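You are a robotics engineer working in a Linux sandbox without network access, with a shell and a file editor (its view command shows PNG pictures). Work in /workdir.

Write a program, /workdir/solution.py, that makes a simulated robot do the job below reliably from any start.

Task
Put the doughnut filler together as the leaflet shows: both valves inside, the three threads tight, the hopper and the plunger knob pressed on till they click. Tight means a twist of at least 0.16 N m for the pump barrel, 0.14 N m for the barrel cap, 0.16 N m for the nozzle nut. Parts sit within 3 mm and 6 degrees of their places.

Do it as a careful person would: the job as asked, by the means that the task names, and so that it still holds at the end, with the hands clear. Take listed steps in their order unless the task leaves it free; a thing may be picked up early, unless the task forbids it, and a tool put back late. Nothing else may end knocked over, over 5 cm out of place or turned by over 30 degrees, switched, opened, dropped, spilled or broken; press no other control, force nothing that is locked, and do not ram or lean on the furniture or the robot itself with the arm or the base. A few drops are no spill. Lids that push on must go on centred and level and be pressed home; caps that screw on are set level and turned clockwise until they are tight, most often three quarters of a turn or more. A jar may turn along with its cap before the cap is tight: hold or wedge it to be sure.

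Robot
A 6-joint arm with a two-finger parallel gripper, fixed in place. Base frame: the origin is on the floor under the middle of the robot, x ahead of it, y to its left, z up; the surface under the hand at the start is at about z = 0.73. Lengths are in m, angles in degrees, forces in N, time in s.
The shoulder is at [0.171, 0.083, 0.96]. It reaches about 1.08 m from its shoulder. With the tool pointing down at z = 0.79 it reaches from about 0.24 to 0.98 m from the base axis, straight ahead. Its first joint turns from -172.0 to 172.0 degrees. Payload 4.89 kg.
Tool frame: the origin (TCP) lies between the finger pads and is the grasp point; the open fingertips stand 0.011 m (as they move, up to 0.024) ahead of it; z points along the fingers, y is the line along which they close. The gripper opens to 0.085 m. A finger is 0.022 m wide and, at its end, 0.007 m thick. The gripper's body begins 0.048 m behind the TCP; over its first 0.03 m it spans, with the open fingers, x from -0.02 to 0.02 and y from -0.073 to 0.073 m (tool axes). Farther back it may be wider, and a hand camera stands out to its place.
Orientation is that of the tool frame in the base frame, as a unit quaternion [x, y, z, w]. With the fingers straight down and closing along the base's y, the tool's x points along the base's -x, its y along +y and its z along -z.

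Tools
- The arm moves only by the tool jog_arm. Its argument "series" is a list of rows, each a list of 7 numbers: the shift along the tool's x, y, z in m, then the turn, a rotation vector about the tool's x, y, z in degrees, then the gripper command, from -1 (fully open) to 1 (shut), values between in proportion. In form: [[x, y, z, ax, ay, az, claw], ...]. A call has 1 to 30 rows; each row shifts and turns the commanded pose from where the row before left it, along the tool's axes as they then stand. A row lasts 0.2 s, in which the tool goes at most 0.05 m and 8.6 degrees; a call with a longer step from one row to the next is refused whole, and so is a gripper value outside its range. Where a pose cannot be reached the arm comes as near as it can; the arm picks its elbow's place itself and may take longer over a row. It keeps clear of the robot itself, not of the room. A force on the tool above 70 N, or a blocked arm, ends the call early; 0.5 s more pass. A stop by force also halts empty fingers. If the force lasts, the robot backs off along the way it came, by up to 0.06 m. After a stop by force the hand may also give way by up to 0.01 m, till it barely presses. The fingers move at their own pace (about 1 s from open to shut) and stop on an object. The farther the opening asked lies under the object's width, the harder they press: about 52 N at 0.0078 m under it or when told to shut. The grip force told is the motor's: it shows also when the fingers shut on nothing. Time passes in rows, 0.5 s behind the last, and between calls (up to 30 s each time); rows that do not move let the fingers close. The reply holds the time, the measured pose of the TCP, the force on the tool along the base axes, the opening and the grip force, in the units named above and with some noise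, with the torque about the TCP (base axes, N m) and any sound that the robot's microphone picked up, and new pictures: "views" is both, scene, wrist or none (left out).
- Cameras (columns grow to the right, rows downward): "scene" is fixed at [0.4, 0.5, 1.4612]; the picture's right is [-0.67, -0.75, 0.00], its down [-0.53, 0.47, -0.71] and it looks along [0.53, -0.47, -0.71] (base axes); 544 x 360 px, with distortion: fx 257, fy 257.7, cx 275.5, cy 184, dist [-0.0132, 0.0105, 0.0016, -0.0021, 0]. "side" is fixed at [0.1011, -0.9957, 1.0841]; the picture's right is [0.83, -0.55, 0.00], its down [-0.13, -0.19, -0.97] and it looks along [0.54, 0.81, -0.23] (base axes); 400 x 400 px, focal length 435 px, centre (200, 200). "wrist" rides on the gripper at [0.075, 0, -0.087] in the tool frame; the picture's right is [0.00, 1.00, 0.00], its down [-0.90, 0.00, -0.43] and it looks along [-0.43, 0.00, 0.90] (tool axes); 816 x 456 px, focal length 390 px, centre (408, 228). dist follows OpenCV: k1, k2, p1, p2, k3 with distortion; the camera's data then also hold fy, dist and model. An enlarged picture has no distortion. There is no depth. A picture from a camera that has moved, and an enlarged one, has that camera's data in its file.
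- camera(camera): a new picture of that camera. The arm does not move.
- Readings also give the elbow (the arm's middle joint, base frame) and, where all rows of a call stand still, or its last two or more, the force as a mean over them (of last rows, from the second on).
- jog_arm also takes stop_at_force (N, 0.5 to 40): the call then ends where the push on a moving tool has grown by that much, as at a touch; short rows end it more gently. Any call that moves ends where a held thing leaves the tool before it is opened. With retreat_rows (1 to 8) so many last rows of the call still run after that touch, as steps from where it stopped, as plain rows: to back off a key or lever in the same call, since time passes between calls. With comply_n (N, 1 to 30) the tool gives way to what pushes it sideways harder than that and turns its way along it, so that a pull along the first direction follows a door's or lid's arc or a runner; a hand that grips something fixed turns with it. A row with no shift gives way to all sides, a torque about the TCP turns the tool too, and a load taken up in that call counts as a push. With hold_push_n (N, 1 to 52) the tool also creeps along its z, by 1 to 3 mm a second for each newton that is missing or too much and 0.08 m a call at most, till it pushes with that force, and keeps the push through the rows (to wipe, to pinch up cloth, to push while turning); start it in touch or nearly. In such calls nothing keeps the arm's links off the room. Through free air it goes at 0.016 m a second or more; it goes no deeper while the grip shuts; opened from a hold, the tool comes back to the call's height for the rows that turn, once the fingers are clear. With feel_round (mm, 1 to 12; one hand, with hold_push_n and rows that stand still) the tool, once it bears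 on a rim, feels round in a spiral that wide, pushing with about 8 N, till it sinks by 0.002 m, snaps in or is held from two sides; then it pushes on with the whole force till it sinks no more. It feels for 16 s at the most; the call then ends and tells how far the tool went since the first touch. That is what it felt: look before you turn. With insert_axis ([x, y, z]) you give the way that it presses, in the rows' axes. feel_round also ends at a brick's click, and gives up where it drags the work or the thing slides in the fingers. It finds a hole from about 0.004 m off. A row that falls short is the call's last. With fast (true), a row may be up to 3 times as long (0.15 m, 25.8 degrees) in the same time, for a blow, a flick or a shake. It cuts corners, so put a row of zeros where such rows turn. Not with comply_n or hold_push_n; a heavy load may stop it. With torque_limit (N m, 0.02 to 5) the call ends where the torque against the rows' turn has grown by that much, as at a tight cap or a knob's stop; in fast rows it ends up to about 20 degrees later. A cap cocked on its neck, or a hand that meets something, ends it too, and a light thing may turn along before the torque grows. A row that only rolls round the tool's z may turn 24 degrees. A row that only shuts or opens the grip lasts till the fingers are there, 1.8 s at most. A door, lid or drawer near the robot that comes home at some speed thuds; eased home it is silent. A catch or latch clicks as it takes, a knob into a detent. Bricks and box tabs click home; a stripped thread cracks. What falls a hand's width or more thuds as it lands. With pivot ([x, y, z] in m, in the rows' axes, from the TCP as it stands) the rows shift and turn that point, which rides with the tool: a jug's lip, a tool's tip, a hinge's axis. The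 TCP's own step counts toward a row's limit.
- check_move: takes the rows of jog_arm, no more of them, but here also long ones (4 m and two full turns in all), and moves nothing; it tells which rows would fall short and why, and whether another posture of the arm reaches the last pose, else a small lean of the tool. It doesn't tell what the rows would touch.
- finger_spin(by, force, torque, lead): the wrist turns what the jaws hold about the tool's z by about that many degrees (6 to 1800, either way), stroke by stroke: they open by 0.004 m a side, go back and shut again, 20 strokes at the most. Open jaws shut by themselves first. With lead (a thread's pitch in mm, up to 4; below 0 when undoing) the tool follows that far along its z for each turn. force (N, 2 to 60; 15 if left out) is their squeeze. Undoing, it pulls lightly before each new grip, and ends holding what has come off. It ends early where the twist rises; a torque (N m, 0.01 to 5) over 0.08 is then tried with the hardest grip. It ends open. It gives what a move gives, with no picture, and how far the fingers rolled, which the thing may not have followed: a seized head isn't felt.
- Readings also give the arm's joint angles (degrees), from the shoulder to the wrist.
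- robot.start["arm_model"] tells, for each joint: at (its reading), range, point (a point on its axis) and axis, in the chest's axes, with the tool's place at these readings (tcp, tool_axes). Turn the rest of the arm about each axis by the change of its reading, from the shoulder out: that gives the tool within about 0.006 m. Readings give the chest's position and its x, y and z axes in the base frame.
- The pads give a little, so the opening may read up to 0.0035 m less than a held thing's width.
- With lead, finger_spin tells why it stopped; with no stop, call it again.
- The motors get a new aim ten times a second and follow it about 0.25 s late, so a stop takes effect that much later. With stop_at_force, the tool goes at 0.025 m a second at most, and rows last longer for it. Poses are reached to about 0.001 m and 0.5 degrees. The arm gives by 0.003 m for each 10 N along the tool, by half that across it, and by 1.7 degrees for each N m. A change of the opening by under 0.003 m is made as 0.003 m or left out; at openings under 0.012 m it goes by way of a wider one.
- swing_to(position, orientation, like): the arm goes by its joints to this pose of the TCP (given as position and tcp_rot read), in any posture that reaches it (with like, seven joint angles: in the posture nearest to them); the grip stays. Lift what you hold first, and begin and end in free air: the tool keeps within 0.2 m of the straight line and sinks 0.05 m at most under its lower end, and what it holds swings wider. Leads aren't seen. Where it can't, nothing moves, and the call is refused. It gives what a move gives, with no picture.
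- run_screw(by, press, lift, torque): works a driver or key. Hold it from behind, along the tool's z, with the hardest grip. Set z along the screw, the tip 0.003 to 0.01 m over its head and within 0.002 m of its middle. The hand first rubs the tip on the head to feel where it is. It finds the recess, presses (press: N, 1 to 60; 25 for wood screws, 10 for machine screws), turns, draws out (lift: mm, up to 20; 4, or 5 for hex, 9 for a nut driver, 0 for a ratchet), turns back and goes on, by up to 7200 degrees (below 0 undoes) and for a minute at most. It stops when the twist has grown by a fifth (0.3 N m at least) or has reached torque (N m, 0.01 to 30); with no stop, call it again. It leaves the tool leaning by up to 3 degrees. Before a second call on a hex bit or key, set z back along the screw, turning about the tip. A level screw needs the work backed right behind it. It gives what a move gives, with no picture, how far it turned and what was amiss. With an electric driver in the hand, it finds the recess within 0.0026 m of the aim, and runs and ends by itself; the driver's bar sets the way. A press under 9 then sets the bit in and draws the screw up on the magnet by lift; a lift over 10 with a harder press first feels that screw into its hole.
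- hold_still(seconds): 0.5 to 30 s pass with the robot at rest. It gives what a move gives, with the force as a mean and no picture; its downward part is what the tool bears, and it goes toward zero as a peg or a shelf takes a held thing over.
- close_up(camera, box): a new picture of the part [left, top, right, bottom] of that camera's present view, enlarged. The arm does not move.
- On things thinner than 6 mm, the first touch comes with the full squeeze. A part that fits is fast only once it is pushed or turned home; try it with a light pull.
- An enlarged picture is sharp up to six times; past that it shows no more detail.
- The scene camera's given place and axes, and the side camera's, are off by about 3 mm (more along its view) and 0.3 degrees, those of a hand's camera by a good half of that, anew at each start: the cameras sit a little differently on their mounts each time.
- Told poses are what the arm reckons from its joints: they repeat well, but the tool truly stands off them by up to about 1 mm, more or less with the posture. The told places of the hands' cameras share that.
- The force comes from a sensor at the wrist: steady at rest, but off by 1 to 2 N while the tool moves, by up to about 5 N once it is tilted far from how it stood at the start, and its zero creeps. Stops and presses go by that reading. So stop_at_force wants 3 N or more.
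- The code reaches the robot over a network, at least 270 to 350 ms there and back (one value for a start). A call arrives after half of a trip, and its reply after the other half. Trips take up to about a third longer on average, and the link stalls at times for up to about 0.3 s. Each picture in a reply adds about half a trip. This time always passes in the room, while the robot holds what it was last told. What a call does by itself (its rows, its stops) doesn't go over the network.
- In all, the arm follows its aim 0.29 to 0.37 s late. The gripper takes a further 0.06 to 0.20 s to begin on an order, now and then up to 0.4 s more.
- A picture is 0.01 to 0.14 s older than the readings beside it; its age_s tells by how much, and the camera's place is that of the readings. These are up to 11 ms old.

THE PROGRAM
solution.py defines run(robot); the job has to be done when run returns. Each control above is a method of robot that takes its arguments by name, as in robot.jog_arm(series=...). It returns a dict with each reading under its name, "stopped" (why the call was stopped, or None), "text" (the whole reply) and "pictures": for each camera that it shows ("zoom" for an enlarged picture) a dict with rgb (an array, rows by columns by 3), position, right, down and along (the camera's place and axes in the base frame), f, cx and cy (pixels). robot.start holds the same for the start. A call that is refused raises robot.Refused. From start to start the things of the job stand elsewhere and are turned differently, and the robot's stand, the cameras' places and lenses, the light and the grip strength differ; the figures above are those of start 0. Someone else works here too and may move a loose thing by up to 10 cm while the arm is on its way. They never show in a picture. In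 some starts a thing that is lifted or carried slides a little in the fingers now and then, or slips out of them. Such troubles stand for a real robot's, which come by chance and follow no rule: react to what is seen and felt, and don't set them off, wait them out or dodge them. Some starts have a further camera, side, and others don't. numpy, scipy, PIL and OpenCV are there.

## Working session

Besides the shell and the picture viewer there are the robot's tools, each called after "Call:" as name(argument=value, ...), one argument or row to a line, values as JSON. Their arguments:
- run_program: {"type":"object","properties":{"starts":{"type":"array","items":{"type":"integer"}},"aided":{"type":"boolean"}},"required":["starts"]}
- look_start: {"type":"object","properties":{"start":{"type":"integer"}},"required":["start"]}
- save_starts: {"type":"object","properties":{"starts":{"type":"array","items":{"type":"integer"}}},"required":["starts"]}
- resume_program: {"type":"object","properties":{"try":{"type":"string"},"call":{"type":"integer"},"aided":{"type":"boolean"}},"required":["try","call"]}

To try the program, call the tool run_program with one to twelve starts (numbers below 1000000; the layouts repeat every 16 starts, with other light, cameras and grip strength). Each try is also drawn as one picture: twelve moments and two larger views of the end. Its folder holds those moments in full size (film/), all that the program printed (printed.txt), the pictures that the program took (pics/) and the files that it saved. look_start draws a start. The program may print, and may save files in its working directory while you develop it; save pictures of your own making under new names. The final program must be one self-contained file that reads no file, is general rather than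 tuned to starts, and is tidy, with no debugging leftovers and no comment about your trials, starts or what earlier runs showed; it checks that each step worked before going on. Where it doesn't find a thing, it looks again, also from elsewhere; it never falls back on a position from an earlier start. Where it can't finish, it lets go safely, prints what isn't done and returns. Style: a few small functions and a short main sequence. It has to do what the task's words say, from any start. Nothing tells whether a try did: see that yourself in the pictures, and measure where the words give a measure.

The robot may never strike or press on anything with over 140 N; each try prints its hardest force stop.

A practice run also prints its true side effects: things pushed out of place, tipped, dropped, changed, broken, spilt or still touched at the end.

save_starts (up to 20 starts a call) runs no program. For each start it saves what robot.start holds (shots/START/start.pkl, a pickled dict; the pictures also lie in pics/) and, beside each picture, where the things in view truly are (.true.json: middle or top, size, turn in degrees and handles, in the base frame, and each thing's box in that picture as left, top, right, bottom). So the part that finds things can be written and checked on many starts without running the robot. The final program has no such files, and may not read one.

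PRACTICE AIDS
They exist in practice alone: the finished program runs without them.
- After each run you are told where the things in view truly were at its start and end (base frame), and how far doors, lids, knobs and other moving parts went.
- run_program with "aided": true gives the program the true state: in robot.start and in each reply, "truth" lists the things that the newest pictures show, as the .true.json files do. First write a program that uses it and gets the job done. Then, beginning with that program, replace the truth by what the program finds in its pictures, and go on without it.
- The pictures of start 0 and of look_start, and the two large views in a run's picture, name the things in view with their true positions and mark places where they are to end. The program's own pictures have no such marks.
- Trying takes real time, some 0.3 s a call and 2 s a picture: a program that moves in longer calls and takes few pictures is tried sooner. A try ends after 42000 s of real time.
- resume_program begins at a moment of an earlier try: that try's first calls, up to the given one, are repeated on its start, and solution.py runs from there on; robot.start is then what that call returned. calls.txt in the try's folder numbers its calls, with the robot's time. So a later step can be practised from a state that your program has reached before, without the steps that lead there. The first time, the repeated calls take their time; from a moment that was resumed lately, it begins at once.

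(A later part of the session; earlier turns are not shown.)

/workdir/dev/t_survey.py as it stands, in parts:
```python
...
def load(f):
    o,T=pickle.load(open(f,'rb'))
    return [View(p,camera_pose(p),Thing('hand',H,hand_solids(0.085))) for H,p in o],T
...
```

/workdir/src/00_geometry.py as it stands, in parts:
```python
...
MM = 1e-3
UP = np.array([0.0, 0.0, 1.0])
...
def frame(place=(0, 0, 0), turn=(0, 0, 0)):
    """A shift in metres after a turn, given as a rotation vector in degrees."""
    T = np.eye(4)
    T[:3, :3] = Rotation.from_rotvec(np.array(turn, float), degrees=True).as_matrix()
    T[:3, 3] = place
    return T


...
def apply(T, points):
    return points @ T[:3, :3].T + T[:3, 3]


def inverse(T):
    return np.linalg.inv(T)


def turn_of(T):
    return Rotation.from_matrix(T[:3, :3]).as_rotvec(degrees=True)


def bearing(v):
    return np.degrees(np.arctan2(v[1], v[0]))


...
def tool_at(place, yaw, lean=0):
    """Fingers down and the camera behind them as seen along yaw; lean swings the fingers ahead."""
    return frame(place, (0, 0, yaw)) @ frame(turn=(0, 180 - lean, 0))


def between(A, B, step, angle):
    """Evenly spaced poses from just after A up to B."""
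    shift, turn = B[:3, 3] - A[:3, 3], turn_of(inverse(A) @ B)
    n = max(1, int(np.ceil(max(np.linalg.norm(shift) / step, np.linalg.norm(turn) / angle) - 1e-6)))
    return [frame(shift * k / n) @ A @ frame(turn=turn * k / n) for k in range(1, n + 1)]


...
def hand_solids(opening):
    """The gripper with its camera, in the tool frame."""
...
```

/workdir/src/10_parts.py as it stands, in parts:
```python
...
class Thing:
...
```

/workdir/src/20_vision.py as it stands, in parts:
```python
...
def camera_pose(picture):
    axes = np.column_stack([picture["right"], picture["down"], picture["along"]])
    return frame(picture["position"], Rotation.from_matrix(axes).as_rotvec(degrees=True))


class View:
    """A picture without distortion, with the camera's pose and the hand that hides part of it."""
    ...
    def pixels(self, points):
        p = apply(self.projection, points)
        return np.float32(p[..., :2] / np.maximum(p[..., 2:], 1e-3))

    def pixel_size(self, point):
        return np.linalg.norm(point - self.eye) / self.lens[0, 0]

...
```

```bash
cd /workdir && cat src/00_geometry.py src/10_parts.py
```

```text
"""Puts the doughnut filler together, finding and checking every part with the wrist camera."""
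import cv2
import numpy as np
from scipy.spatial.transform import Rotation

MM = 1e-3
UP = np.array([0.0, 0.0, 1.0])
BENCH = 0.73


class Trouble(Exception):
    """A step did not work."""


# ---------------------------------------------------------------- frames (4 x 4 matrices)

def unit(v):
    return v / (np.linalg.norm(v, axis=-1, keepdims=True) + 1e-12)


def frame(place=(0, 0, 0), turn=(0, 0, 0)):
    """A shift in metres after a turn, given as a rotation vector in degrees."""
    T = np.eye(4)
    T[:3, :3] = Rotation.from_rotvec(np.array(turn, float), degrees=True).as_matrix()
    T[:3, 3] = place
    return T


def about(point, turn):
    return frame(point, turn) @ frame(-np.asarray(point))


def raised(T, height):
    return frame(UP * height) @ T


def apply(T, points):
    return points @ T[:3, :3].T + T[:3, 3]


def inverse(T):
    return np.linalg.inv(T)


def turn_of(T):
    return Rotation.from_matrix(T[:3, :3]).as_rotvec(degrees=True)


def bearing(v):
    return np.degrees(np.arctan2(v[1], v[0]))


def wrap(angle):
    return (angle + 180) % 360 - 180


def angle_between(a, b):
    return np.degrees(np.arccos(np.clip(unit(a) @ unit(b), -1, 1)))


def tool_at(place, yaw, lean=0):
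    """Fingers down and the camera behind them as seen along yaw; lean swings the fingers ahead."""
    return frame(place, (0, 0, yaw)) @ frame(turn=(0, 180 - lean, 0))


def between(A, B, step, angle):
    """Evenly spaced poses from just after A up to B."""
    shift, turn = B[:3, 3] - A[:3, 3], turn_of(inverse(A) @ B)
    n = max(1, int(np.ceil(max(np.linalg.norm(shift) / step, np.linalg.norm(turn) / angle) - 1e-6)))
    return [frame(shift * k / n) @ A @ frame(turn=turn * k / n) for k in range(1, n + 1)]


# ---------------------------------------------------------------- solids (given in mm)

class Lathe:
    """A body of revolution about z; its outline lists (radius, height) corners."""

    def __init__(self, outline, x=0):
        self.outline = np.array(outline) * MM
        self.origin = np.array([x * MM, 0, 0])
        self.sides = list(zip(self.outline, np.roll(self.outline, -1, 0)))
        section = np.zeros((1500, 600), np.uint8)
        self.section = cv2.erode(cv2.fillPoly(section, [np.int32(self.outline * 1e4 + (0, 10))], 1), np.ones((3, 3)))

    def ring(self, r, z, angles):
        return np.stack(np.broadcast_arrays(r * np.cos(angles), r * np.sin(angles), z), -1) + self.origin

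    def contains(self, points):
        p = (points - self.origin) * 1e4
        row, column = np.clip(p[..., 2] + 10, 0, 1499), np.minimum(np.hypot(p[..., 0], p[..., 1]), 599)
        return self.section[row.astype(int), column.astype(int)] > 0

    def skin(self, gap):
        return np.vstack([self.ring(r, z, np.linspace(0, 2 * np.pi, int(2 * np.pi * r / gap) + 2))
                          for a, b in self.sides for r, z in np.linspace(a, b, int(np.hypot(*(b - a)) / gap) + 2)])

    def edges(self, eye, gap):
        """Points and tangents of the corner circles and of the outline lines seen from the eye."""
        eye = eye - self.origin
        for (r, z), (r2, z2) in self.sides:
            if r > 0:
                angles = np.linspace(0, 2 * np.pi, max(12, int(2 * np.pi * r / gap)), endpoint=False)
                yield self.ring(r, z, angles), self.ring(1, 0, angles + np.pi / 2) - self.origin
            if r > 0 and abs(z2 - z) > 2 * MM:
                cosine = (r + (r2 - r) * (eye[2] - z) / (z2 - z)) / np.hypot(*eye[:2])
                for side in (-1, 1) if abs(cosine) < 1 else ():
                    angle = np.arctan2(eye[1], eye[0]) + side * np.arccos(cosine)
                    yield line(self.ring(r, z, angle), self.ring(r2, z2, angle), gap)


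class Box:
    def __init__(self, x, y, z):
        self.low, self.high = np.sort([x, y, z]).T * MM
        self.corners = np.array([(a, b, c) for a in x for b in y for c in z]) * MM

    def contains(self, points):
        return ((points > self.low + 1e-4) & (points < self.high - 1e-4)).all(-1)

    def skin(self, gap):
        axes = [np.linspace(a, b, int((b - a) / gap) + 2) for a, b in zip(self.low, self.high)]
        points = np.stack(np.meshgrid(*axes), -1).reshape(-1, 3)
        return points[~self.contains(points)]

    def edges(self, eye, gap):
        return [line(self.corners[i], self.corners[i + bit], gap) for i in range(8) for bit in (1, 2, 4) if not i & bit]


def line(a, b, gap):
    n = int(np.linalg.norm(b - a) / gap) + 2
    return a + np.outer((np.arange(n) + 0.5) / n, b - a), np.tile(unit(b - a), (n, 1))


def hand_solids(opening):
    """The gripper with its camera, in the tool frame."""
    half, tip = opening / MM / 2, fingertip(opening) / MM
    solids = [Box((-20, 20), (-55 - 0.45 * half, 55 + 0.45 * half), (-95, -48)), Box((-40, 40), (-40, 40), (-200, -95)),
              Box((-56, -30), (-15, 15), (-120, -78)), Box((38, 102), (-16, 16), (-125, -78))]
    for side in (-1, 1):
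        solids += [Box((-11, 11), (side * half, side * (half + 7.5)), (tip - 38, tip)),
                   Box((-11, 11), (side * (half + 7), side * (half + 13)), (tip - 38, tip - 6)),
                   Box((-20, 20), (side * half, side * (half + 32)), (-48, tip - 34))]
    return solids


def fingertip(opening):
    """How far the fingertips stand ahead of the TCP."""
    return np.sqrt(0.057 ** 2 - (opening / 2 - 0.005) ** 2) - 0.0325


# ---------------------------------------------------------------- the things on the bench

HOPPER_PORT, BOSS, NOZZLE_PORT = -88, 0, 72
SEAT = [(5.5, 49), (4.6, 48.1), (4.6, 40)]

SOLIDS = {
    "base": [Box((-130, 110), (-60, 60), (0, 6)), Box((-115, 95), (-30, 30), (6, 40)),
             Lathe([(21, 40), (21, 60.6), (17, 61), (15.4, 59.4), (15.4, 49)] + SEAT, HOPPER_PORT),
             Lathe([(0, 40), (13, 40), (13, 48.7), (11.7, 50), (0, 50)], BOSS),
             Lathe([(15.9, 40), (15.9, 54.7), (12.7, 55), (11.9, 54.2), (11.9, 49)] + SEAT, NOZZLE_PORT)],
    "valve": [Lathe([(0, 0), (3, 0), (3.9, 1), (3.9, 8), (11, 8), (11, 11.5), (5.9, 11.5), (5.9, 33.7), (4.4, 36), (0, 36)])],
    "nozzle": [Lathe([(10, 0), (15.8, 0), (15.8, 2.5), (12, 2.5), (12, 23), (3.7, 32), (3.7, 80), (2.8, 84), (0, 84),
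                      (0, 30), (10, 21)])],
    "nut": [Lathe([(16.5, 0), (20.7, 0), (20.7, 11), (20.4, 16), (13.3, 16), (12.6, 15.2), (12.6, 12.5), (16.5, 12.5)])],
    "barrel": [Lathe([(15, 0), (19, 0), (19, 22.5), (19, 52.5), (19, 75), (15, 75), (13.8, 73.8), (13.8, 1.2)])],
    "piston": [Lathe([(0, 0), (13, 0), (13, 13), (4.9, 13), (4.9, 113.5), (3.7, 115), (0, 115)])],
    "cap": [Lathe([(19.4, 0), (23.7, 0), (23.6, 16), (6.4, 16), (5.4, 15), (5.4, 12), (19.4, 12)])],
    "spring": [Lathe([(6, 0), (8.4, 0), (8.4, 30), (6, 30)])],
    "knob": [Lathe([(5, 0), (12, 0), (12, 16), (19.8, 16), (19.8, 25.5), (18, 27.3), (0, 29), (0, 12), (5, 12)])],
    "hopper": [Lathe([(11.8, 0), (15, 0), (15, 11.5), (19.2, 11.5), (19.2, 32), (46, 72), (46, 131), (44.3, 131), (44.3, 72),
                      (17.6, 33), (11.8, 33)])],
    "lid": [Lathe([(0, 0), (42, 0), (42, 6.5), (49, 6.5), (49, 10.5), (8.2, 12), (8.2, 19.5), (12, 19.5), (12, 33), (0, 34)])],
    "holder": [Lathe([(0, 0), (26, 0), (26, 4), (18, 4), (18, 22), (14.5, 22), (14.5, 4), (0, 4)])],
    "board": [Box((-65, 65), (-100, 100), (0, 18))],
    "leaflet": [Box((-210, 210), (-1, 1), (0, 300))],
}


class Thing:
    def __init__(self, kind, pose, solids=None):
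        self.kind, self.pose, self.solids = kind, pose, solids or SOLIDS[kind]

    @property
    def axis(self):
        return self.pose[:3, 2]

    def at(self, height, x=0):
        """The point on the axis so many mm above the foot."""
        return apply(self.pose, np.array([x, 0, height]) * MM)

    def contains(self, points):
        local = apply(inverse(self.pose), points)
        return np.any([solid.contains(local) for solid in self.solids], 0)

    def skin(self, gap):
        return apply(self.pose, np.vstack([solid.skin(gap) for solid in self.solids]))

    def edges(self, eye, gap):
        eye = apply(inverse(self.pose), eye)
        points, tangents = map(np.vstack, zip(*[edge for solid in self.solids for edge in solid.edges(eye, gap)]))
        return apply(self.pose, points), tangents @ self.pose[:3, :3].T
```

```bash
cd /workdir && cat src/20_vision.py src/30_survey.py dev/t_survey.py
```

```text
# ---------------------------------------------------------------- fitting a thing's edges to pictures

def camera_pose(picture):
    axes = np.column_stack([picture["right"], picture["down"], picture["along"]])
    return frame(picture["position"], Rotation.from_matrix(axes).as_rotvec(degrees=True))


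class View:
    """A picture without distortion, with the camera's pose and the hand that hides part of it."""

    def __init__(self, picture, pose, hand):
        self.rgb, self.pose, self.hand = picture["rgb"], pose, hand
        self.lens = np.array([[picture["f"], 0, picture["cx"] - 0.5], [0, picture["f"], picture["cy"] - 0.5], [0, 0, 1]])
        self.slopes = {}

    @property
    def eye(self):
        return self.pose[:3, 3]

    @property
    def projection(self):
        return self.lens @ inverse(self.pose)[:3]

    def pixels(self, points):
        p = apply(self.projection, points)
        return np.float32(p[..., :2] / np.maximum(p[..., 2:], 1e-3))

    def pixel_size(self, point):
        return np.linalg.norm(point - self.eye) / self.lens[0, 0]

    def shows(self, points):
        uv = self.pixels(points)
        return ((uv > 3) & (uv < np.array(self.rgb.shape[1::-1]) - 4)).all(-1)

    def cover(self, things, grow):
        """Mask of the pixels that these things take up."""
        mask = np.zeros(self.rgb.shape[:2], np.uint8)
        for thing in things:
            for solid in thing.solids:
                points = apply(thing.pose, solid.skin(0.01))
                ahead = points[(points - self.eye) @ self.pose[:3, 2] > 0.02]
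                if len(ahead):
                    cv2.fillConvexPoly(mask, cv2.convexHull(np.int32(self.pixels(ahead))), 1)
        return cv2.dilate(mask, np.ones((2 * grow + 1,) * 2)) > 0

    def edge_strength(self, points, tangents, spots, blur):
        """How clearly, in units of the grain, edges run at spots[i] the way the edge at points[i] does."""
        blur = max(1.0, round(blur))
        if blur not in self.slopes:
            tone = cv2.GaussianBlur(np.sqrt(np.float32(self.rgb) + 4), (0, 0), blur)
            dy, dx = np.gradient(tone, axis=(0, 1))
            tensor = np.stack([dx * dx, dx * dy, dy * dy], -1).sum(2)
            self.slopes[blur] = tensor / (np.percentile(tensor[..., 0] + tensor[..., 2], 35) * 10 + (0.06 / blur) ** 2)
        tx, ty = unit(self.pixels(points + tangents * MM) - self.pixels(points)).T[..., None]
        xx, xy, yy = cv2.remap(self.slopes[blur], self.pixels(spots), None, cv2.INTER_CUBIC).transpose(2, 0, 1)
        along = xx * tx * tx + 2 * xy * tx * ty + yy * ty * ty
        return np.maximum(xx + yy - 5 * along, 0)


def visible_edges(view, thing, others):
    size = np.ptp(thing.skin(0.05), axis=0).max()
    points, tangents = thing.edges(view.eye, max(1.5 * MM, size / 45))
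    keep = view.shows(points)
    points, tangents = points[keep], tangents[keep]
    sight = points[:, None] + unit(view.eye - points)[:, None] * np.geomspace(0.0005, 0.16, 60)[:, None]
    keep = ~thing.contains(sight).any(1) & (points[:, 2] > BENCH - 3 * MM)
    for other in [view.hand, *others]:
        if np.linalg.norm(other.at(0) - thing.at(0)) < 0.35:
            keep[keep] = ~other.contains(sight[keep]).any(1)
    return points[keep], tangents[keep]


def edge_gaps(view, thing, others, reach):
    """Visible edge points, their normals, the gaps to the edges in the picture, and weights."""
    points, tangents = visible_edges(view, thing, others)
    if len(points) < 10:
        return np.zeros((0, 3)), np.zeros((0, 3)), np.zeros(0), np.zeros(0)
    normals = unit(np.cross(tangents, view.eye - points))
    pixel = view.pixel_size(points.mean(0))
    steps = np.linspace(-1, 1, 61) * max(2 * reach, 3 * pixel)
    strength = view.edge_strength(points, tangents, points[:, None] + normals[:, None] * steps[:, None], reach / pixel / 6)
    clarity = strength / (1 + strength)
    peaks = (strength >= np.roll(strength, 1, 1)) & (strength > np.roll(strength, -1, 1))
    peaks[:, [0, -1]] = False
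    best = np.argmax(peaks * clarity * np.exp(-2 * (steps / steps[-1]) ** 2), 1)
    return points, normals, steps[best], (peaks * clarity)[np.arange(len(best)), best]


def robust_solve(jacobian, gaps, weights, scale, prior, so_far):
    """The change that best closes the gaps, where a total change of prior's size is to be expected."""
    change = np.zeros(len(prior))
    for _ in range(6):
        w = weights / (1 + ((gaps - jacobian @ change) / scale) ** 2) / scale ** 2 / 4
        change = np.linalg.solve(jacobian.T * w @ jacobian + np.diag(prior ** -2.0), jacobian.T @ (w * gaps) - so_far / prior ** 2)
    return change


def motion_rows(points, normals, axes):
    """How far a shift (m) and a turn (degrees) in these axes carry the points along their normals."""
    points, normals = apply(inverse(axes), points), normals @ axes[:3, :3]
    return np.hstack([normals, np.radians(np.cross(points, normals))])


def moved(pose, axes, change):
    return axes @ frame(change[:3], change[3:]) @ inverse(axes) @ pose


def fit(thing, views, others, axes, play, reaches=(1.5, 0.8, 0.4, 0.3)):
    """Moves the thing onto its edges, by about play (mm, degrees) in the axes; tells the share that match."""
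    prior, total = np.array(play) * [MM, MM, MM, 1, 1, 1], np.zeros(6)
    pixel = min(view.pixel_size(thing.at(0)) for view in views)
    for reach in reaches:
        points, normals, gaps, weights = map(np.concatenate, zip(*[edge_gaps(v, thing, others, reach * MM) for v in views]))
        if len(points) == 0:
            return 0.0
        jacobian = motion_rows(points, normals, axes)
        change = robust_solve(jacobian, gaps, weights, max(reach * MM, pixel) / 2, prior, total)
        thing.pose, total = moved(thing.pose, axes, change), total + change
    return np.mean(weights * np.exp(-((gaps - jacobian @ change) / max(0.5 * MM, pixel)) ** 2))


def search(thing, view, others, shifts, blur=0.4 * MM):
    """The shift that lays the thing's edges best on the picture's, and how well."""
    points, tangents = visible_edges(view, thing, others)
    if len(points) < 10:
        return 0.0, np.zeros(3)
    strength = view.edge_strength(points, tangents, points[:, None] + shifts, blur / view.pixel_size(points.mean(0)))
    scores = np.mean(strength / (4 + strength), 0)
    return scores.max(), shifts[scores.argmax()]


def grid(a, b, reach, step):
    s = np.arange(-reach, reach + step / 2, step) * MM
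    return (s[:, None, None] * a + s[:, None] * b).reshape(-1, 3)


# ---------------------------------------------------------------- finding the things on the bench

CELL, LAYER = 0.004, 0.008
CORNER, CELLS = np.array([0.0, -0.95, BENCH]), (480, 300)
COLOURS = ["grey", "dark", "red", "brass", "green"]

# Colour, and the tilts at which a thing rests on the bench; the first ones are the usual ones.
LOOKS = {
    "base": ("grey", [0], []), "leaflet": ("grey", [28], []), "board": ("grey", [0], []),
    "hopper": ("grey", [0, 68, 79, 90], [180]), "lid": ("red", [0], [148, 180]), "barrel": ("grey", [0, 90], []),
    "holder": ("grey", [0], []), "cap": ("dark", [0], [90, 180]), "knob": ("red", [0], [64, 180]),
    "nut": ("brass", [0], [90, 180]), "piston": ("grey", [0], [94]), "nozzle": ("grey", [0], [99]),
    "spring": ("grey", [0], [90]), "valve": ("green", [0], [103]),
}


def ramp(value, zero, one):
    return np.clip((value - zero) / (one - zero), 0, 1)


def tints(rgb):
    red, green, blue = np.log(np.float32(rgb) + 2).transpose(2, 0, 1)
    return np.dstack([red - green, blue - green, green])


def bench_tint(views):
    samples = np.vstack([tints(view.rgb[::5, ::5]).reshape(-1, 3) for view in views])
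    counts, reds, blues = np.histogram2d(samples[:, 0], samples[:, 1], 30, [(-0.6, -0.06), (-0.5, 0.1)])
    i, j = np.unravel_index(counts.argmax(), counts.shape)
    return np.median(samples[np.hypot(samples[:, 0] - reds[i], samples[:, 1] - blues[j]) < 0.08], 0)


def colours(view, bench):
    """How much each pixel is of each of COLOURS, and last, of the bench's colour."""
    red, blue, light = (tints(cv2.GaussianBlur(view.rgb, (0, 0), 0.6)) - bench).transpose(2, 0, 1)
    bare = ramp(np.hypot(red, blue), 0.12, 0.05)
    grey = (1 - bare) * ramp(np.hypot(red - 0.18, blue - 0.1), 0.28, 0.18)
    return np.float32(np.dstack([grey, grey * ramp(light, 0, -0.4), ramp(red, 0.5, 0.8) * ramp(blue, -0.3, -0.1),
                                 ramp(red, 0.15, 0.3) * ramp(blue, -0.15, -0.45), ramp(red, -0.12, -0.3), bare]))


def onto_level(view, image, height):
    """The image as it falls on the grid of cells at a height above the bench."""
    cells = np.array([[CELL, 0, CORNER[0]], [0, CELL, CORNER[1]], [0, 0, BENCH + height], [0, 0, 1]])
    mapping = view.projection @ cells
    level = cv2.warpPerspective(image, mapping, CELLS[::-1], flags=cv2.INTER_LINEAR | cv2.WARP_INVERSE_MAP)
    rows, columns = np.ogrid[:CELLS[0], :CELLS[1]]
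    level[mapping[2, 0] * columns + mapping[2, 1] * rows + mapping[2, 2] <= 0] = 0
    return level


def cells_of(points):
    column, row = np.round((points[..., :2] - CORNER[:2]) / CELL).astype(int).T
    return np.clip(row.T, 0, CELLS[0] - 1), np.clip(column.T, 0, CELLS[1] - 1)


def resting(kind, tilt):
    """The thing lying on the bench at this tilt, with its middle over the origin."""
    thing = Thing(kind, frame(turn=(0, tilt, 0)))
    low, high = np.percentile(thing.skin(0.004), (0, 100), 0)
    return frame(-(low + high) / 2 * (1, 1, 0) + UP * (BENCH - low[2])) @ thing.pose


def settle(thing, views, others, reaches=(1.5, 0.8, 0.4, 0.3)):
    """Fits a thing that rests on something."""
    upright = abs(thing.axis[2]) > 0.99
    play = (5, 5, 2, 0.3, 0.3, 5) if upright else (5, 5, 2, 4, 4, 8)
    return fit(thing, views, others, frame(thing.skin(0.05).mean(0)), play, reaches)


class Survey:
    """What several views agree on: the colour of each cell of the space above the bench."""

    def __init__(self, views, bench):
        self.views, self.bench = views, bench
        self.volume = np.zeros((17, *CELLS, len(COLOURS)), np.float32)
        seen = [np.float32(~view.cover([view.hand], 3))[..., None] for view in views]
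        images = [np.dstack([colours(view, bench)[..., :-1] * mask, mask]) for view, mask in zip(views, seen)]
        for k in range(len(self.volume)):
            levels = np.array([onto_level(view, image, k * LAYER) for view, image in zip(views, images)])
            self.volume[k] = levels[..., :-1].sum(0) / (levels[..., -1:].sum(0) + 0.2)
            if k == 0:
                self.ground = (levels[..., :-1] + 1 - levels[..., -1:]).min(0)

    def guesses(self, kind, tilt, taken):
        """Scores and poses at which the thing has its colour all over and another colour around it."""
        colour = COLOURS.index(LOOKS[kind][0])
        thing = Thing(kind, resting(kind, tilt))
        skin = thing.skin(0.003)
        skin = np.random.default_rng(0).permutation(skin[skin[:, 2] < BENCH + 16 * LAYER])
        corners = cv2.convexHull(np.float32(skin[:, :2]))[:, 0]
        border = np.vstack([line(a, b, CELL)[0] + 2 * CELL * unit(b - a)[::-1] * (1, -1)
                            for a, b in zip(corners, np.roll(corners, -1, 0))])
        border = np.pad(border[::len(border) // 40 + 1], ((0, 0), (0, 1)))
        volume, ground = self.volume[..., colour] * ~taken, self.ground[..., colour]
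        stride = 1 if np.ptp(corners, axis=0).max() < 0.1 else 2
        rows, columns = stride * np.array(np.nonzero(volume[:3, ::stride, ::stride].max(0) > 0.45))
        layers = np.round((skin[:120, 2] - BENCH) / LAYER).astype(int)
        turns = np.arange(0, 360, 5 * (3 - stride)) if tilt % 180 or isinstance(thing.solids[0], Box) else [0]
        scores = np.zeros((len(turns), len(rows)), np.float32)
        for k, turn in enumerate(turns):
            for points, image, sign in ((skin[:120], volume, 1), (border, ground, -0.6)):
                across, along = np.round(apply(frame(turn=(0, 0, turn)), points)[:, :2] / CELL).astype(int).T
                offsets = (layers * CELLS[0] * (sign > 0))[:len(points)] * CELLS[1] + along * CELLS[1] + across
                scores[k] += sign * image.ravel().take((rows * CELLS[1] + columns)[:, None] + offsets, mode="clip").mean(1)
        while scores.size and scores.max() > 0.1:
            k, best = np.unravel_index(scores.argmax(), scores.shape)
            place = CORNER * (1, 1, 0) + (columns[best] * CELL, rows[best] * CELL, 0)
            yield scores[k, best], frame(place, (0, 0, turns[k])) @ thing.pose
            alike = np.abs(wrap(np.array(turns) - turns[k])) < 45
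            scores[np.ix_(alike, np.hypot(rows - rows[best], columns - columns[best]) < 5)] = 0

    def find(self, kind, known, tilts):
        """The thing's most likely poses, best first, each with the share of its edges that match."""
        taken = np.zeros(CELLS, np.uint8)
        for other in known:
            if other.kind not in ("board", "holder"):
                skin = other.skin(0.003)
                taken[cells_of(skin[skin[:, 2] < BENCH + 0.04])] = 1
        guesses = [guess for tilt in tilts for guess, _ in zip(self.guesses(kind, tilt, taken > 0), range(5))]
        found = []
        for score, pose in sorted(guesses, key=lambda guess: -guess[0])[:6]:
            thing = Thing(kind, pose)
            middle = thing.skin(0.05).mean(0)
            views = sorted((v for v in self.views if v.shows(middle)), key=lambda v: v.pixel_size(middle))[:4]
            if views:
                found.append((settle(thing, views, known, (4, 2, 1)), score, thing))
        return sorted(found, key=lambda f: -f[0] - 0.5 * f[1])

    def clutter(self, known):
        """Heights of whatever else stands about: nothing stands where some view sees the bench."""
        masks = [(np.float32(~v.cover([v.hand], 3)), v.cover(known, 4)) for v in self.views]
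        bare = [np.maximum(colours(v, self.bench)[..., -1], cover) * seen for v, (seen, cover) in zip(self.views, masks)]
        blocked = np.max([onto_level(v, seen, 0) for v, (seen, _) in zip(self.views, masks)], 0) > 0.9
        tall = cv2.blur(self.volume[0, ..., 0], (9, 9)) > 0.5
        heights = np.zeros(CELLS, np.float32)
        for height in np.arange(0, 0.3, 0.015):
            blocked &= np.max([onto_level(v, image, height) for v, image in zip(self.views, bare)], 0) < 0.5
            heights += 0.015 * (blocked & (tall | (height < 0.085)))
        return cv2.morphologyEx(heights, cv2.MORPH_OPEN, np.ones((2, 2)))
import sys,pickle,glob,time
exec(''.join(open(f).read() for f in sorted(glob.glob('src/[0-3]*.py'))))
NAMES={'base':'filler base','nozzle':'filling nozzle','nut':'nozzle nut','barrel':'pump barrel','cap':'barrel cap','spring':'return spring','knob':'plunger knob','lid':'hopper lid','holder':'piston holder','board':'draining board'}
def middle(t):
    s=apply(inverse(t.pose),t.skin(0.01)); return apply(t.pose,(s.min(0)+s.max(0))/2)
def load(f):
    o,T=pickle.load(open(f,'rb'))
    return [View(p,camera_pose(p),Thing('hand',H,hand_solids(0.085))) for H,p in o],T
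def draw(view,things):
    im=view.rgb[...,::-1].copy()
    for t in things:
        P,_=visible_edges(view,t,[o for o in things if o is not t])
        for u in view.pixels(P): im[int(round(u[1])),int(round(u[0]))]=(255,0,255)
    return im
if __name__=='__main__':
  for n in sys.argv[1:]:
    views,T=load(glob.glob(f'runs/007_start{n}/survey.pkl')[0]); t0=time.time()
    S=Survey(views,bench_tint(views)); known=[]; s=f'{n} vol {time.time()-t0:.1f}s '
    for kind in list(LOOKS)+['valve']:
        t0=time.time(); F=S.find(kind,known,LOOKS[kind][1])
        if not F: s+=f'\n  {kind} NONE'; continue
        t=F[0][2]; known.append(t); m=middle(t)
        tr=[x for x in T if x['name']==NAMES.get(kind,kind)] or ([x for x in T if x['name']=='piston'] if kind=='holder' else [])
        e=min([np.linalg.norm((m-x['centre'])[:2]) for x in tr])*1e3 if tr else -1
        alt=[f for f in F[1:] if np.linalg.norm(middle(f[2])-m)>0.012 or angle_between(f[2].axis,t.axis)>20 or (kind=='base' and f[2].pose[:3,0]@t.pose[:3,0]<0)]
        s+=f'| {kind} {e:.0f}mm {F[0][0]:.2f}/{F[0][1]:.2f}'+(f' ({alt[0][0]:.2f}/{alt[0][1]:.2f})' if alt else '')+f' {time.time()-t0:.0f}s '
    print(s,flush=True)
    pickle.dump([(t.kind,t.pose) for t in known],open(f'tmp/known{n}.pkl','wb'))
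    H=S.clutter(known); cv2.imwrite(f'tmp/h{n}.png',np.uint8(H*800))
    for i in (4,5,8,9): cv2.imwrite(f'tmp/v{n}_{i}.png',draw(views[i],known))
```

View /workdir/start0/pics/000_scene.png

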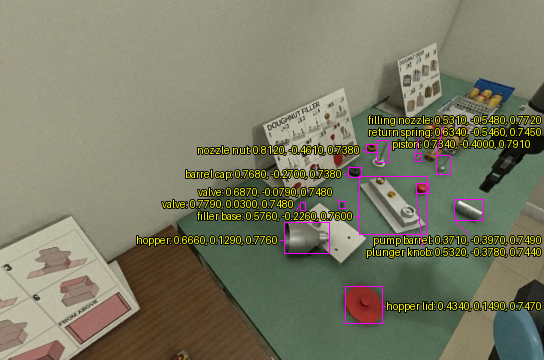

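View /workdir/tmp/a.png

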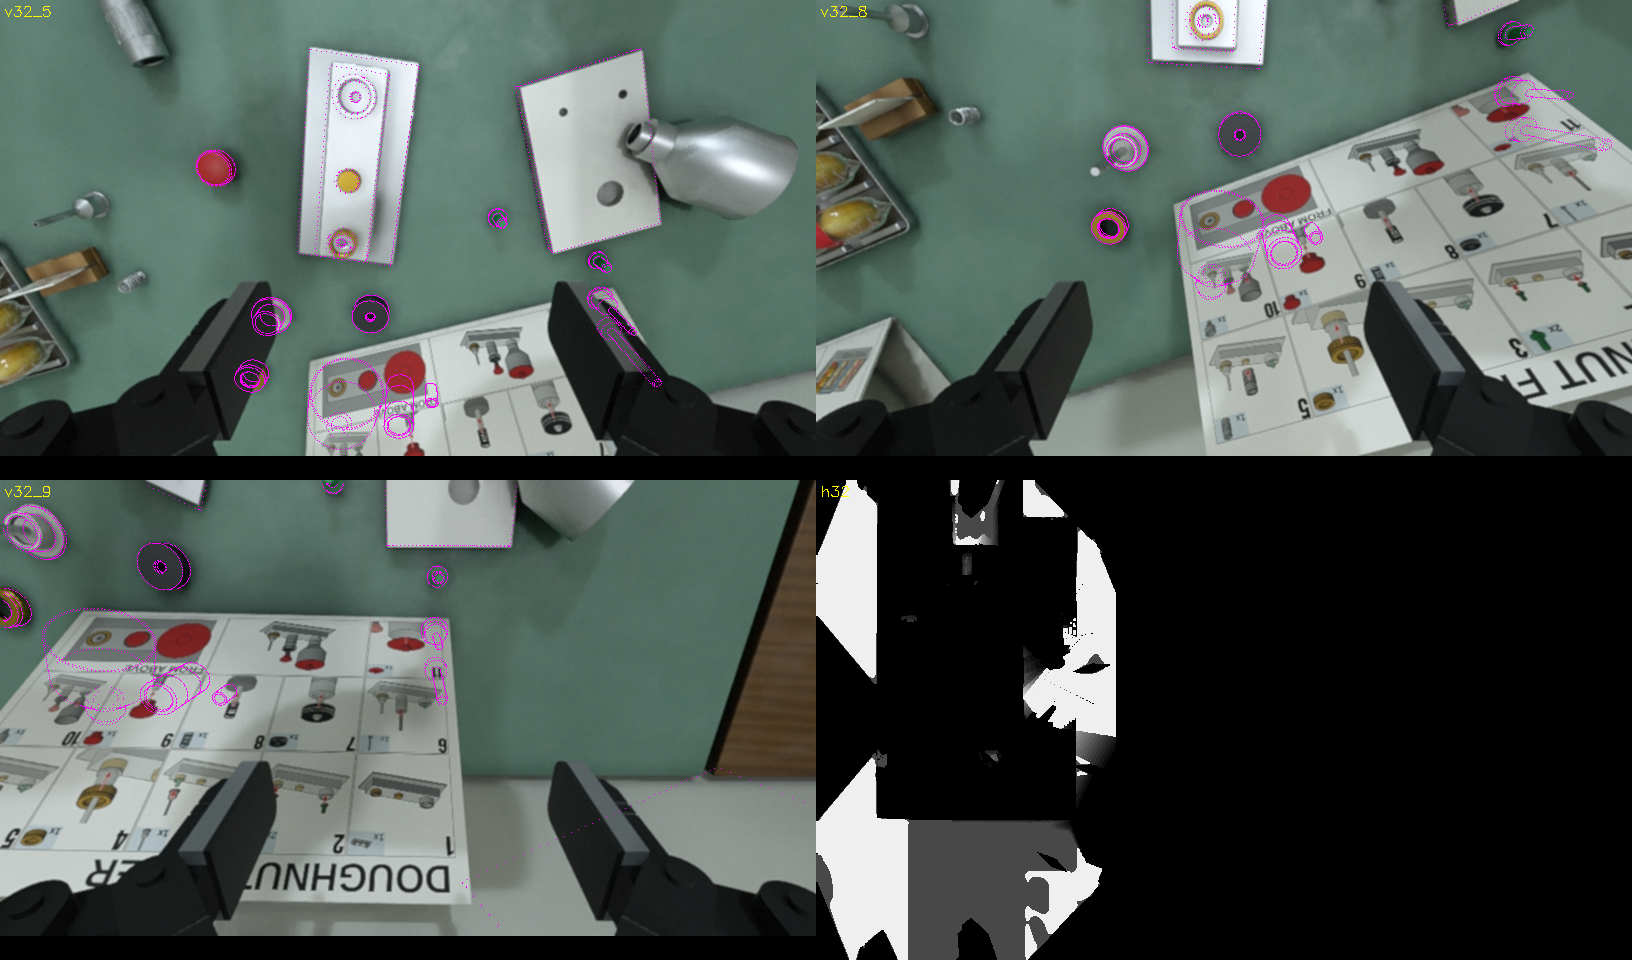

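```bash
cd /workdir && cat dev/e4.py dev/e5.py dev/montage.py; python3 -c "
import json
T=json.load(open('shots/0/pics/000_scene.true.json'))
print(T if isinstance(T,dict) else '\n'.join(map(str,T)))
"; ls shots/0 shots/0/pics; python3 -c "
import pickle
s=pickle.load(open('/workdir/shots/0/start.pkl','rb'))
print(s.keys()); print(s['arm_model'])"
```

```text
import pickle
class A:
    def __init__(s,robot):
        s.r=robot; s.take(robot.start); s.aim=tool_at(s.T[:3,3],0); s.claw=-1
    def take(s,rep):
        s.rep=rep; s.T=frame(rep['position'],Rotation.from_quat(rep['tcp_rot']).as_rotvec(degrees=True))
    def go(s,*poses,step=0.045,**kw):
        rows=[]
        for P in poses:
            for Q in between(s.aim,P,step,8):
                D=inverse(s.aim)@Q; rows.append([*map(float,D[:3,3]),*map(float,turn_of(D)),s.claw]); s.aim=Q
        for i in range(0,len(rows),30): s.take(s.r.jog_arm(series=rows[i:i+30],**kw))
    def err(s,tag=''):
        print(tag,((s.T[:3,3]-s.aim[:3,3])*1e3).round(1),turn_of(s.T@inverse(s.aim)).round(2),s.rep['stopped'] or '')
def polar(r,az,z): return np.array([0.06+r*np.cos(np.radians(az)),r*np.sin(np.radians(az)),z])
def run(robot):
    a=A(robot); out=[]; T={}
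    for r,az,lean in [(0.33,-42,0),(0.33,0,0),(0.33,42,0),(0.62,48,-15),(0.62,24,-15),(0.62,0,-15),(0.62,-24,-15),(0.62,-48,-15)]:
        a.go(tool_at(polar(r,az,1.1),az,lean)); a.err()
        rep=robot.camera(camera='wrist')
        out.append((a.T,rep['pictures']['wrist']))
        for t in rep.get('truth',[]): T[(t['name'],tuple(t['centre']))]=t
    for t in robot.start['truth']: T[(t['name'],tuple(t['centre']))]=t
    pickle.dump((out,list(T.values())),open('survey.pkl','wb'))
    if abs(robot.start['position'][0]-0.3806)<0.002:
        rng=np.random.default_rng(0); P=tool_at([0.55,-0.1,0.95],20); a.go(P)
        for d in (0.05,0.02,0.005,0.002):
          for k in range(4):
            a.go(frame(unit(rng.normal(size=3))*d)@P); a.go(P); a.err(d)
        a.go(P); a.err('again')
        for k in range(5): a.go(raised(a.aim,-0.004),step=0.001); a.err('down')
        for k in range(3):
            a.go(frame([0.05,0.02,0])@P)
            a.take(robot.swing_to(position=P[:3,3].tolist(),orientation=Rotation.from_matrix(P[:3,:3]).as_quat().tolist())); a.aim=P; a.err('swing')
        a.go(tool_at([0.45,-0.1,1.1],0),tool_at([0.45,-0.1,1.1],90),tool_at([0.45,-0.1,1.1],90,88),views='wrist')
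def run(robot):
    a=A(robot); out=[]; T={}; first=True
    for r,azs,lean in [(0.33,(-40,0,40),0),(0.55,(51,17,-17,-51),-8),(0.76,(-44,-22,0,22,44),-4)]:
      for az in azs:
        P=tool_at(polar(r,az,1.1),az,lean)
        if first:
            a.take(robot.swing_to(position=P[:3,3].tolist(),orientation=Rotation.from_matrix(P[:3,:3]).as_quat().tolist())); a.aim=P; first=False
        else: a.go(P)
        rep=robot.camera(camera='wrist')
        out.append((a.T,rep['pictures']['wrist']))
        for t in rep.get('truth',[]): T[(t['name'],tuple(t['centre']))]=t
    a.err()
    for t in robot.start['truth']: T[(t['name'],tuple(t['centre']))]=t
    pickle.dump((out,list(T.values())),open('survey.pkl','wb'))
import sys,cv2,numpy as np
def montage(files,out,cols,scale=1.0,labels=None):
    ims=[cv2.imread(f) if isinstance(f,str) else f for f in files]
    ims=[cv2.resize(i,None,fx=scale,fy=scale,interpolation=cv2.INTER_AREA if scale<1 else cv2.INTER_CUBIC) for i in ims]
    h=max(i.shape[0] for i in ims);w=max(i.shape[1] for i in ims)
    rows=(len(ims)+cols-1)//cols
    M=np.zeros((rows*h,cols*w,3),np.uint8)
    for k,i in enumerate(ims):
        y,x=k//cols*h,k%cols*w
        M[y:y+i.shape[0],x:x+i.shape[1]]=i
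        if labels: cv2.putText(M,str(labels[k]),(x+4,y+16),0,0.5,(0,255,255),1)
    cv2.imwrite(out,M)
if __name__=='__main__':
    montage(sys.argv[4:],sys.argv[1],int(sys.argv[2]),float(sys.argv[3]),[f.split('/')[-1][:-4] for f in sys.argv[4:]])
{'time_s': 0.0, 'things': [{'name': 'filler base', 'centre': [0.576, -0.226, 0.76], 'size': [0.24, 0.12, 0.061], 'yaw': -24.0, 'tilt': 0, 'foot_top_z': [0.73, 0.791], 'box': [359, 176, 426, 234]}, {'name': 'valve', 'centre': [0.779, 0.03, 0.748], 'size': [0.022, 0.022, 0.036], 'yaw': 116.0, 'tilt': 0, 'foot_top_z': [0.73, 0.766], 'box': [300, 202, 305, 210]}, {'name': 'valve', 'centre': [0.687, -0.079, 0.748], 'size': [0.022, 0.022, 0.036], 'yaw': 26.0, 'tilt': 0, 'foot_top_z': [0.73, 0.766], 'box': [339, 201, 345, 208]}, {'name': 'piston', 'centre': [0.734, -0.4, 0.791], 'size': [0.026, 0.026, 0.115], 'yaw': -105.0, 'tilt': 0, 'foot_top_z': [0.734, 0.849], 'box': [377, 140, 388, 162]}, {'name': 'return spring', 'centre': [0.634, -0.546, 0.745], 'size': [0.018, 0.018, 0.03], 'yaw': -73.0, 'tilt': 0, 'foot_top_z': [0.73, 0.76], 'box': [415, 153, 421, 161]}, {'name': 'filling nozzle', 'centre': [0.531, -0.548, 0.772], 'size': [0.032, 0.032, 0.084], 'yaw': -78.0, 'tilt': 0, 'foot_top_z': [0.73, 0.814], 'box': [436, 155, 450, 174]}, {'name': 'hopper lid', 'centre': [0.434, 0.149, 0.747], 'size': [0.098, 0.098, 0.034], 'yaw': -16.0, 'tilt': 0, 'foot_top_z': [0.73, 0.764], 'box': [345, 286, 382, 323]}, {'name': 'pump barrel', 'centre': [0.371, -0.397, 0.749], 'size': [0.038, 0.038, 0.075], 'yaw': -177.0, 'tilt': 90, 'foot_top_z': [0.73, 0.768], 'box': [454, 199, 483, 220]}, {'name': 'barrel cap', 'centre': [0.768, -0.27, 0.738], 'size': [0.048, 0.048, 0.016], 'yaw': 102.0, 'tilt': 0, 'foot_top_z': [0.73, 0.746], 'box': [348, 167, 361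, 177]}, {'name': 'plunger knob', 'centre': [0.532, -0.378, 0.744], 'size': [0.04, 0.04, 0.029], 'yaw': 149.0, 'tilt': 0, 'foot_top_z': [0.73, 0.759], 'box': [416, 183, 429, 193]}, {'name': 'nozzle nut', 'centre': [0.812, -0.461, 0.738], 'size': [0.042, 0.042, 0.016], 'yaw': -2.0, 'tilt': 0, 'foot_top_z': [0.73, 0.746], 'box': [366, 144, 377, 152]}, {'name': 'hopper', 'centre': [0.666, 0.129, 0.776], 'size': [0.094, 0.092, 0.131], 'yaw': 142.0, 'tilt': 82, 'foot_top_z': [0.713, 0.838], 'box': [284, 222, 329, 253]}]}
shots/0:
pics
start.pkl

shots/0/pics:
000_scene.json
000_scene.png
000_scene.true.json
000_side.json
000_side.png
000_side.true.json
000_wrist.json
000_wrist.png
000_wrist.true.json
dict_keys(['stopped', 'text', 'time', 'position', 'tcp_rot', 'force', 'ft_torque', 'opening', 'finger_force', 'joint angles', 'elbow', 'chest position', 'chest axes', 'pictures', 'arm_model'])
{'at': [-53.19, -16.58, 0.0, 121.98, 105.39, 90.14, -53.16], 'range': [[-170.0, 170.0], [-95.0, 112.0], [0.0, 0.0], [2.0, 164.0], [-66.0, 273.0], [-170.0, 170.0], [-175.0, 175.0]], 'point': [[0.06, 0.0, 0.0], [0.1705, 0.0827, 0.0], [0.1705, 0.0827, 0.0], [-0.0071, 0.1013, 0.4073], [0.2194, -0.2013, 0.3033], [0.321, -0.1252, 0.3033], [0.3808, -0.2054, 0.2033]], 'axis': [[0.0, 0.0, 1.0], [0.8006, 0.5992, 0.0], [0.0, 0.0, 0.0], [0.8006, 0.5992, 0.0], [-0.8006, -0.5992, 0.0], [-0.5992, 0.8006, 0.0], [-0.002, -0.0014, -1.0]], 'slides': [False, False, False, False, False, False, False], 'tcp': [0.3805, -0.2056, 0.0612], 'tool_axes': [[-1.0, 0.0006, 0.002], [0.0006, 1.0, -0.0014], [-0.002, -0.0014, -1.0]]}
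```

```bash
cd /workdir && python3 - <<'E'
import pickle,numpy as np
for n in range(16):
    s=pickle.load(open(f'shots/{n}/start.pkl','rb'))
    if n in(0,7,15): print(s['position'],s['tcp_rot'],s['chest position'],s['pictures']['wrist']['position'],s['pictures']['wrist']['right'],s['pictures']['wrist'].keys())
print(s['text'][:900])
E
cat > src/40_arm.py <<'E'


# ---------------------------------------------------------------- the arm

SHOULDER = np.array([0.06, 0.0, 0.96])
WRIST, SIDESTEP, LINK = 0.242, 0.134, 0.1
GIVE = 0.3 * MM


def posture(T):
    """Waist angle, reach and height of the wrist, and the three wrist angles for a pose of the tool."""
    wrist = T[:3, 3] - WRIST * T[:3, 2] - SHOULDER
    reach = np.sqrt(max(wrist[0] ** 2 + wrist[1] ** 2 - SIDESTEP ** 2, 1e-4))
    waist = bearing(wrist) - bearing((reach, SIDESTEP))
    turn = Rotation.from_matrix(tool_at(SHOULDER, waist)[:3, :3].T @ T[:3, :3])
    return np.array([waist, reach, wrist[2], *turn.as_euler("YXZ", degrees=True)])


def pose_of(q):
    turn = Rotation.from_euler("YXZ", q[3:], degrees=True).as_rotvec(degrees=True)
    return tool_at(SHOULDER, q[0]) @ frame((-q[1], SIDESTEP, -q[2]), turn) @ frame(UP * WRIST)


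def wrist_links(T):
    """Points along the middle of the wrist and the forearm's end; None if the pose is out of reach."""
    waist, reach, height, pitch, roll, spin = posture(T)
    joint = np.array([reach - LINK * np.cos(np.radians(pitch)), 0, height - LINK * np.sin(np.radians(pitch))])
    if not (0.17 < np.linalg.norm(joint) < 0.8 and reach > 0.14 and abs(spin) < 170 and abs(roll) < 70):
        return None
    points = [(reach, SIDESTEP, height), joint + (0, SIDESTEP, 0), joint + (0, SIDESTEP / 2, 0), joint, 0.8 * joint]
    return apply(frame(SHOULDER, (0, 0, waist)), np.array(points))


class Arm:
    """The robot, with what it holds. Moves start from the measured pose."""

    def __init__(self, robot):
        self.robot, self.claw = robot, -1.0
        self.held = self.in_hand = None
        self.mount = np.eye(4)
        self.read(robot.start)

    def read(self, reply):
        self.reply, self.opening, self.force = reply, reply["opening"], np.array(reply["force"])
        self.pose = frame(reply["position"], Rotation.from_quat(reply["tcp_rot"]).as_rotvec(degrees=True))
        if self.held:
            self.held.pose = self.pose @ self.in_hand

    def hold(self, thing):
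        self.held, self.in_hand = thing, inverse(self.pose) @ thing.pose

    def move(self, *poses, step=0.04, angle=8, **options):
        """Goes through the poses in straight lines; tells why it was stopped, if it was."""
        path = [self.pose]
        for pose in poses:
            path += between(path[-1], pose, step, angle)
        shifts = [inverse(a) @ b for a, b in zip(path, path[1:])]
        rows = [[*T[:3, 3].tolist(), *turn_of(T).tolist(), self.claw] for T in shifts]
        for first in range(0, len(rows), 30):
            self.read(self.robot.jog_arm(series=rows[first:first + 30], **options))
            if self.reply["stopped"]:
                return self.reply["stopped"]

    def stay(self, rows=2, **options):
        self.read(self.robot.jog_arm(series=[[0, 0, 0, 0, 0, 0, self.claw]] * rows, **options))

    def aim(self, pose):
        """Goes to a nearby pose as exactly as it can."""
        for _ in range(3):
            self.move(pose, step=0.02, angle=4)
            if np.linalg.norm(self.pose[:3, 3] - pose[:3, 3]) < 0.35 * MM:
                return

    def fingers(self, opening):
        self.claw = float(np.clip(1 - 2 * opening / 0.085, -1, 1))
        self.stay(3)

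    def look(self, point=None, span=0.06):
        """The wrist camera's view, or with a point, the part of it that is so wide around that point."""
        if point is None:
            self.read(self.robot.camera(camera="wrist"))
            picture = self.reply["pictures"]["wrist"]
            self.whole = picture
        else:
            view = View(self.whole, self.pose @ self.mount @ CAMERA, None)
            size = np.array(view.rgb.shape[1::-1])
            half = size / 2 * np.clip(span / view.pixel_size(point) / size[1], 1 / 6, 1)
            middle = np.clip(view.pixels(point), half, size - half)
            self.read(self.robot.close_up(camera="wrist", box=np.round([*(middle - half), *(middle + half)]).tolist()))
            picture = self.reply["pictures"]["zoom"]
        pose = self.pose @ self.mount @ inverse(self.pose) @ camera_pose(picture)
        return View(picture, pose, Thing("hand", self.pose, hand_solids(self.opening)))
E
python3 - <<'E'
import glob,pickle
exec(''.join(open(f).read() for f in sorted(glob.glob('/workdir/src/[0-4]*.py'))))
for n in range(3):
    s=pickle.load(open(f'/workdir/shots/{n}/start.pkl','rb'))
    T=frame(s['position'],Rotation.from_quat(s['tcp_rot']).as_rotvec(degrees=True))
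    print(posture(T).round(3),s['joint angles'],np.abs(pose_of(posture(T))-T).max())
    print((inverse(T)@camera_pose(s['pictures']['wrist'])).round(4)[:3], turn_of(inverse(T)@camera_pose(s['pictures']['wrist'])))
print(wrist_links(tool_at([0.6,0,0.8],0,40)),posture(tool_at([0.6,0,0.8],0,40)))
E
```

```text
[0.3806, -0.2055, 1.0213] [0.0, 1.0, -0.001, -0.001] [0.0, -0.0002, 0.9601] [ 0.3056 -0.2059  1.1088] [ 9.0e-04  1.0e+00 -1.4e-03] dict_keys(['position', 'right', 'down', 'along', 'f', 'cx', 'cy', 'age_s', 'rgb'])
[0.2715, 0.3548, 1.0103] [-0.001, 1.0, 0.0, -0.001] [0.0001, -0.0001, 0.9601] [0.1968 0.3551 1.0981] [ 5.e-04  1.e+00 -6.e-04] dict_keys(['position', 'right', 'down', 'along', 'f', 'cx', 'cy', 'age_s', 'rgb'])
[0.5875, 0.0806, 1.0723] [0.002, 1.0, -0.001, 0.0] [0.0, 0.0001, 0.9601] [0.5117 0.0808 1.1597] [ 0.0043  1.     -0.0032] dict_keys(['position', 'right', 'down', 'along', 'f', 'cx', 'cy', 'age_s', 'rgb'])
time: 0.0
position: [0.5875, 0.0806, 1.0723]
tcp_rot: [0.002, 1.0, -0.001, 0.0]
force: [0.0, 0.0, 0.0]
ft_torque: [0.0, 0.0, 0.0]
opening: 0.0853
finger_force: 0.1
joint angles: [-5.8, 4.1, 0.0, 96.1, 100.2, 90.1, -5.6]
elbow: [0.091, 0.004, 1.3837]
chest position: [0.0, 0.0001, 0.9601]
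chest axes: [[1.0, 0.0, 0.0], [0.0, 1.0, 0.0], [0.0, 0.0, 1.0]]
[-5.3153e+01  3.5700e-01  3.0300e-01 -2.3000e-02  1.6000e-01 -5.3153e+01] [-53.2, -16.6, 0.0, 122.0, 105.4, 90.1, -53.2] 2.5701817180068774e-16
[[-9.000e-04 -9.029e-01 -4.299e-01  7.520e-02]
 [ 1.000e+00 -1.100e-03  1.000e-04 -6.000e-04]
 [-6.000e-04 -4.299e-01  9.029e-01 -8.730e-02]] [-19.98747398 -19.95459694  88.43994421]
[-71.14    0.45    0.277   0.     -0.    -71.14 ] [-71.2, -1.7, 0.0, 113.8, 112.1, 90.0, -71.2] 2.220446049250313e-16
[[ 7.000e-04 -9.027e-01 -4.302e-01  7.470e-02]
 [ 1.000e+00  3.000e-04  9.000e-04 -7.000e-04]
 [-6.000e-04 -4.302e-01  9.027e-01 -8.720e-02]] [-20.0146743  -19.94440042  88.34986164]
[-8.0741e+01  4.3100e-01  3.0100e-01 -1.1300e-01  1.8000e-02 -8.0741e+01] [-80.8, -5.6, 0.0, 113.7, 108.2, 90.0, -80.8] 6.840537773653486e-16
[[ 2.000e-04 -9.026e-01 -4.306e-01  7.460e-02]
 [ 1.000e+00  4.000e-04 -3.000e-04  4.000e-04]
 [ 5.000e-04 -4.306e-01  9.026e-01 -8.730e-02]] [-19.98133974 -20.01884562  88.35732484]
[[ 4.44445398e-01  2.16324571e-18  9.85382755e-01]
 [ 3.70772034e-01  2.73972683e-02  1.04720205e+00]
 [ 3.47418912e-01 -3.54010734e-02  1.04720205e+00]
 [ 3.24065791e-01 -9.81994152e-02  1.04720205e+00]
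 [ 2.71252633e-01 -7.85595322e-02  1.02976164e+00]] [-2.03988997e+01  3.60336321e-01  2.53827552e-02 -3.81842926e+01
 -1.29467990e+01 -1.59008022e+01]
```

```bash
cd /workdir && sed -i 's/0, height - LINK \* np.sin/0, height + LINK * np.sin/' src/40_arm.py && python3 - <<'E'
import glob,pickle
exec(''.join(open(f).read() for f in sorted(glob.glob('/workdir/src/[0-4]*.py'))))
for f in sorted(glob.glob('runs/007*/survey.pkl'))[:6]:
    o,T=pickle.load(open(f,'rb'))
    R=np.array([np.r_[(inverse(H)@camera_pose(p))[:3,3]*1e3,turn_of(inverse(H)@camera_pose(p))] for H,p in o])
    print(R.mean(0).round(2),R.std(0).round(2),o[0][1]['f'])
E
```

```text
[ 7.469e+01 -8.000e-02 -8.744e+01 -2.008e+01 -2.006e+01  8.834e+01] [0.32 0.39 0.21 0.13 0.08 0.08] 389.8
[ 7.478e+01 -3.000e-02 -8.734e+01 -2.008e+01 -1.996e+01  8.842e+01] [0.21 0.53 0.19 0.15 0.09 0.08] 389.8
[ 75.3    0.3  -87.42 -19.96 -19.94  88.37] [0.32 0.38 0.29 0.15 0.11 0.13] 389.8
[ 75.33  -0.37 -87.44 -20.02 -19.96  88.43] [0.38 0.33 0.19 0.14 0.06 0.06] 389.8
[ 75.41   0.38 -87.53 -20.05 -20.08  88.3 ] [0.3  0.36 0.19 0.13 0.07 0.06] 389.8
[ 75.34  -0.17 -87.49 -19.93 -19.98  88.41] [0.45 0.59 0.14 0.14 0.11 0.07] 389.8
```

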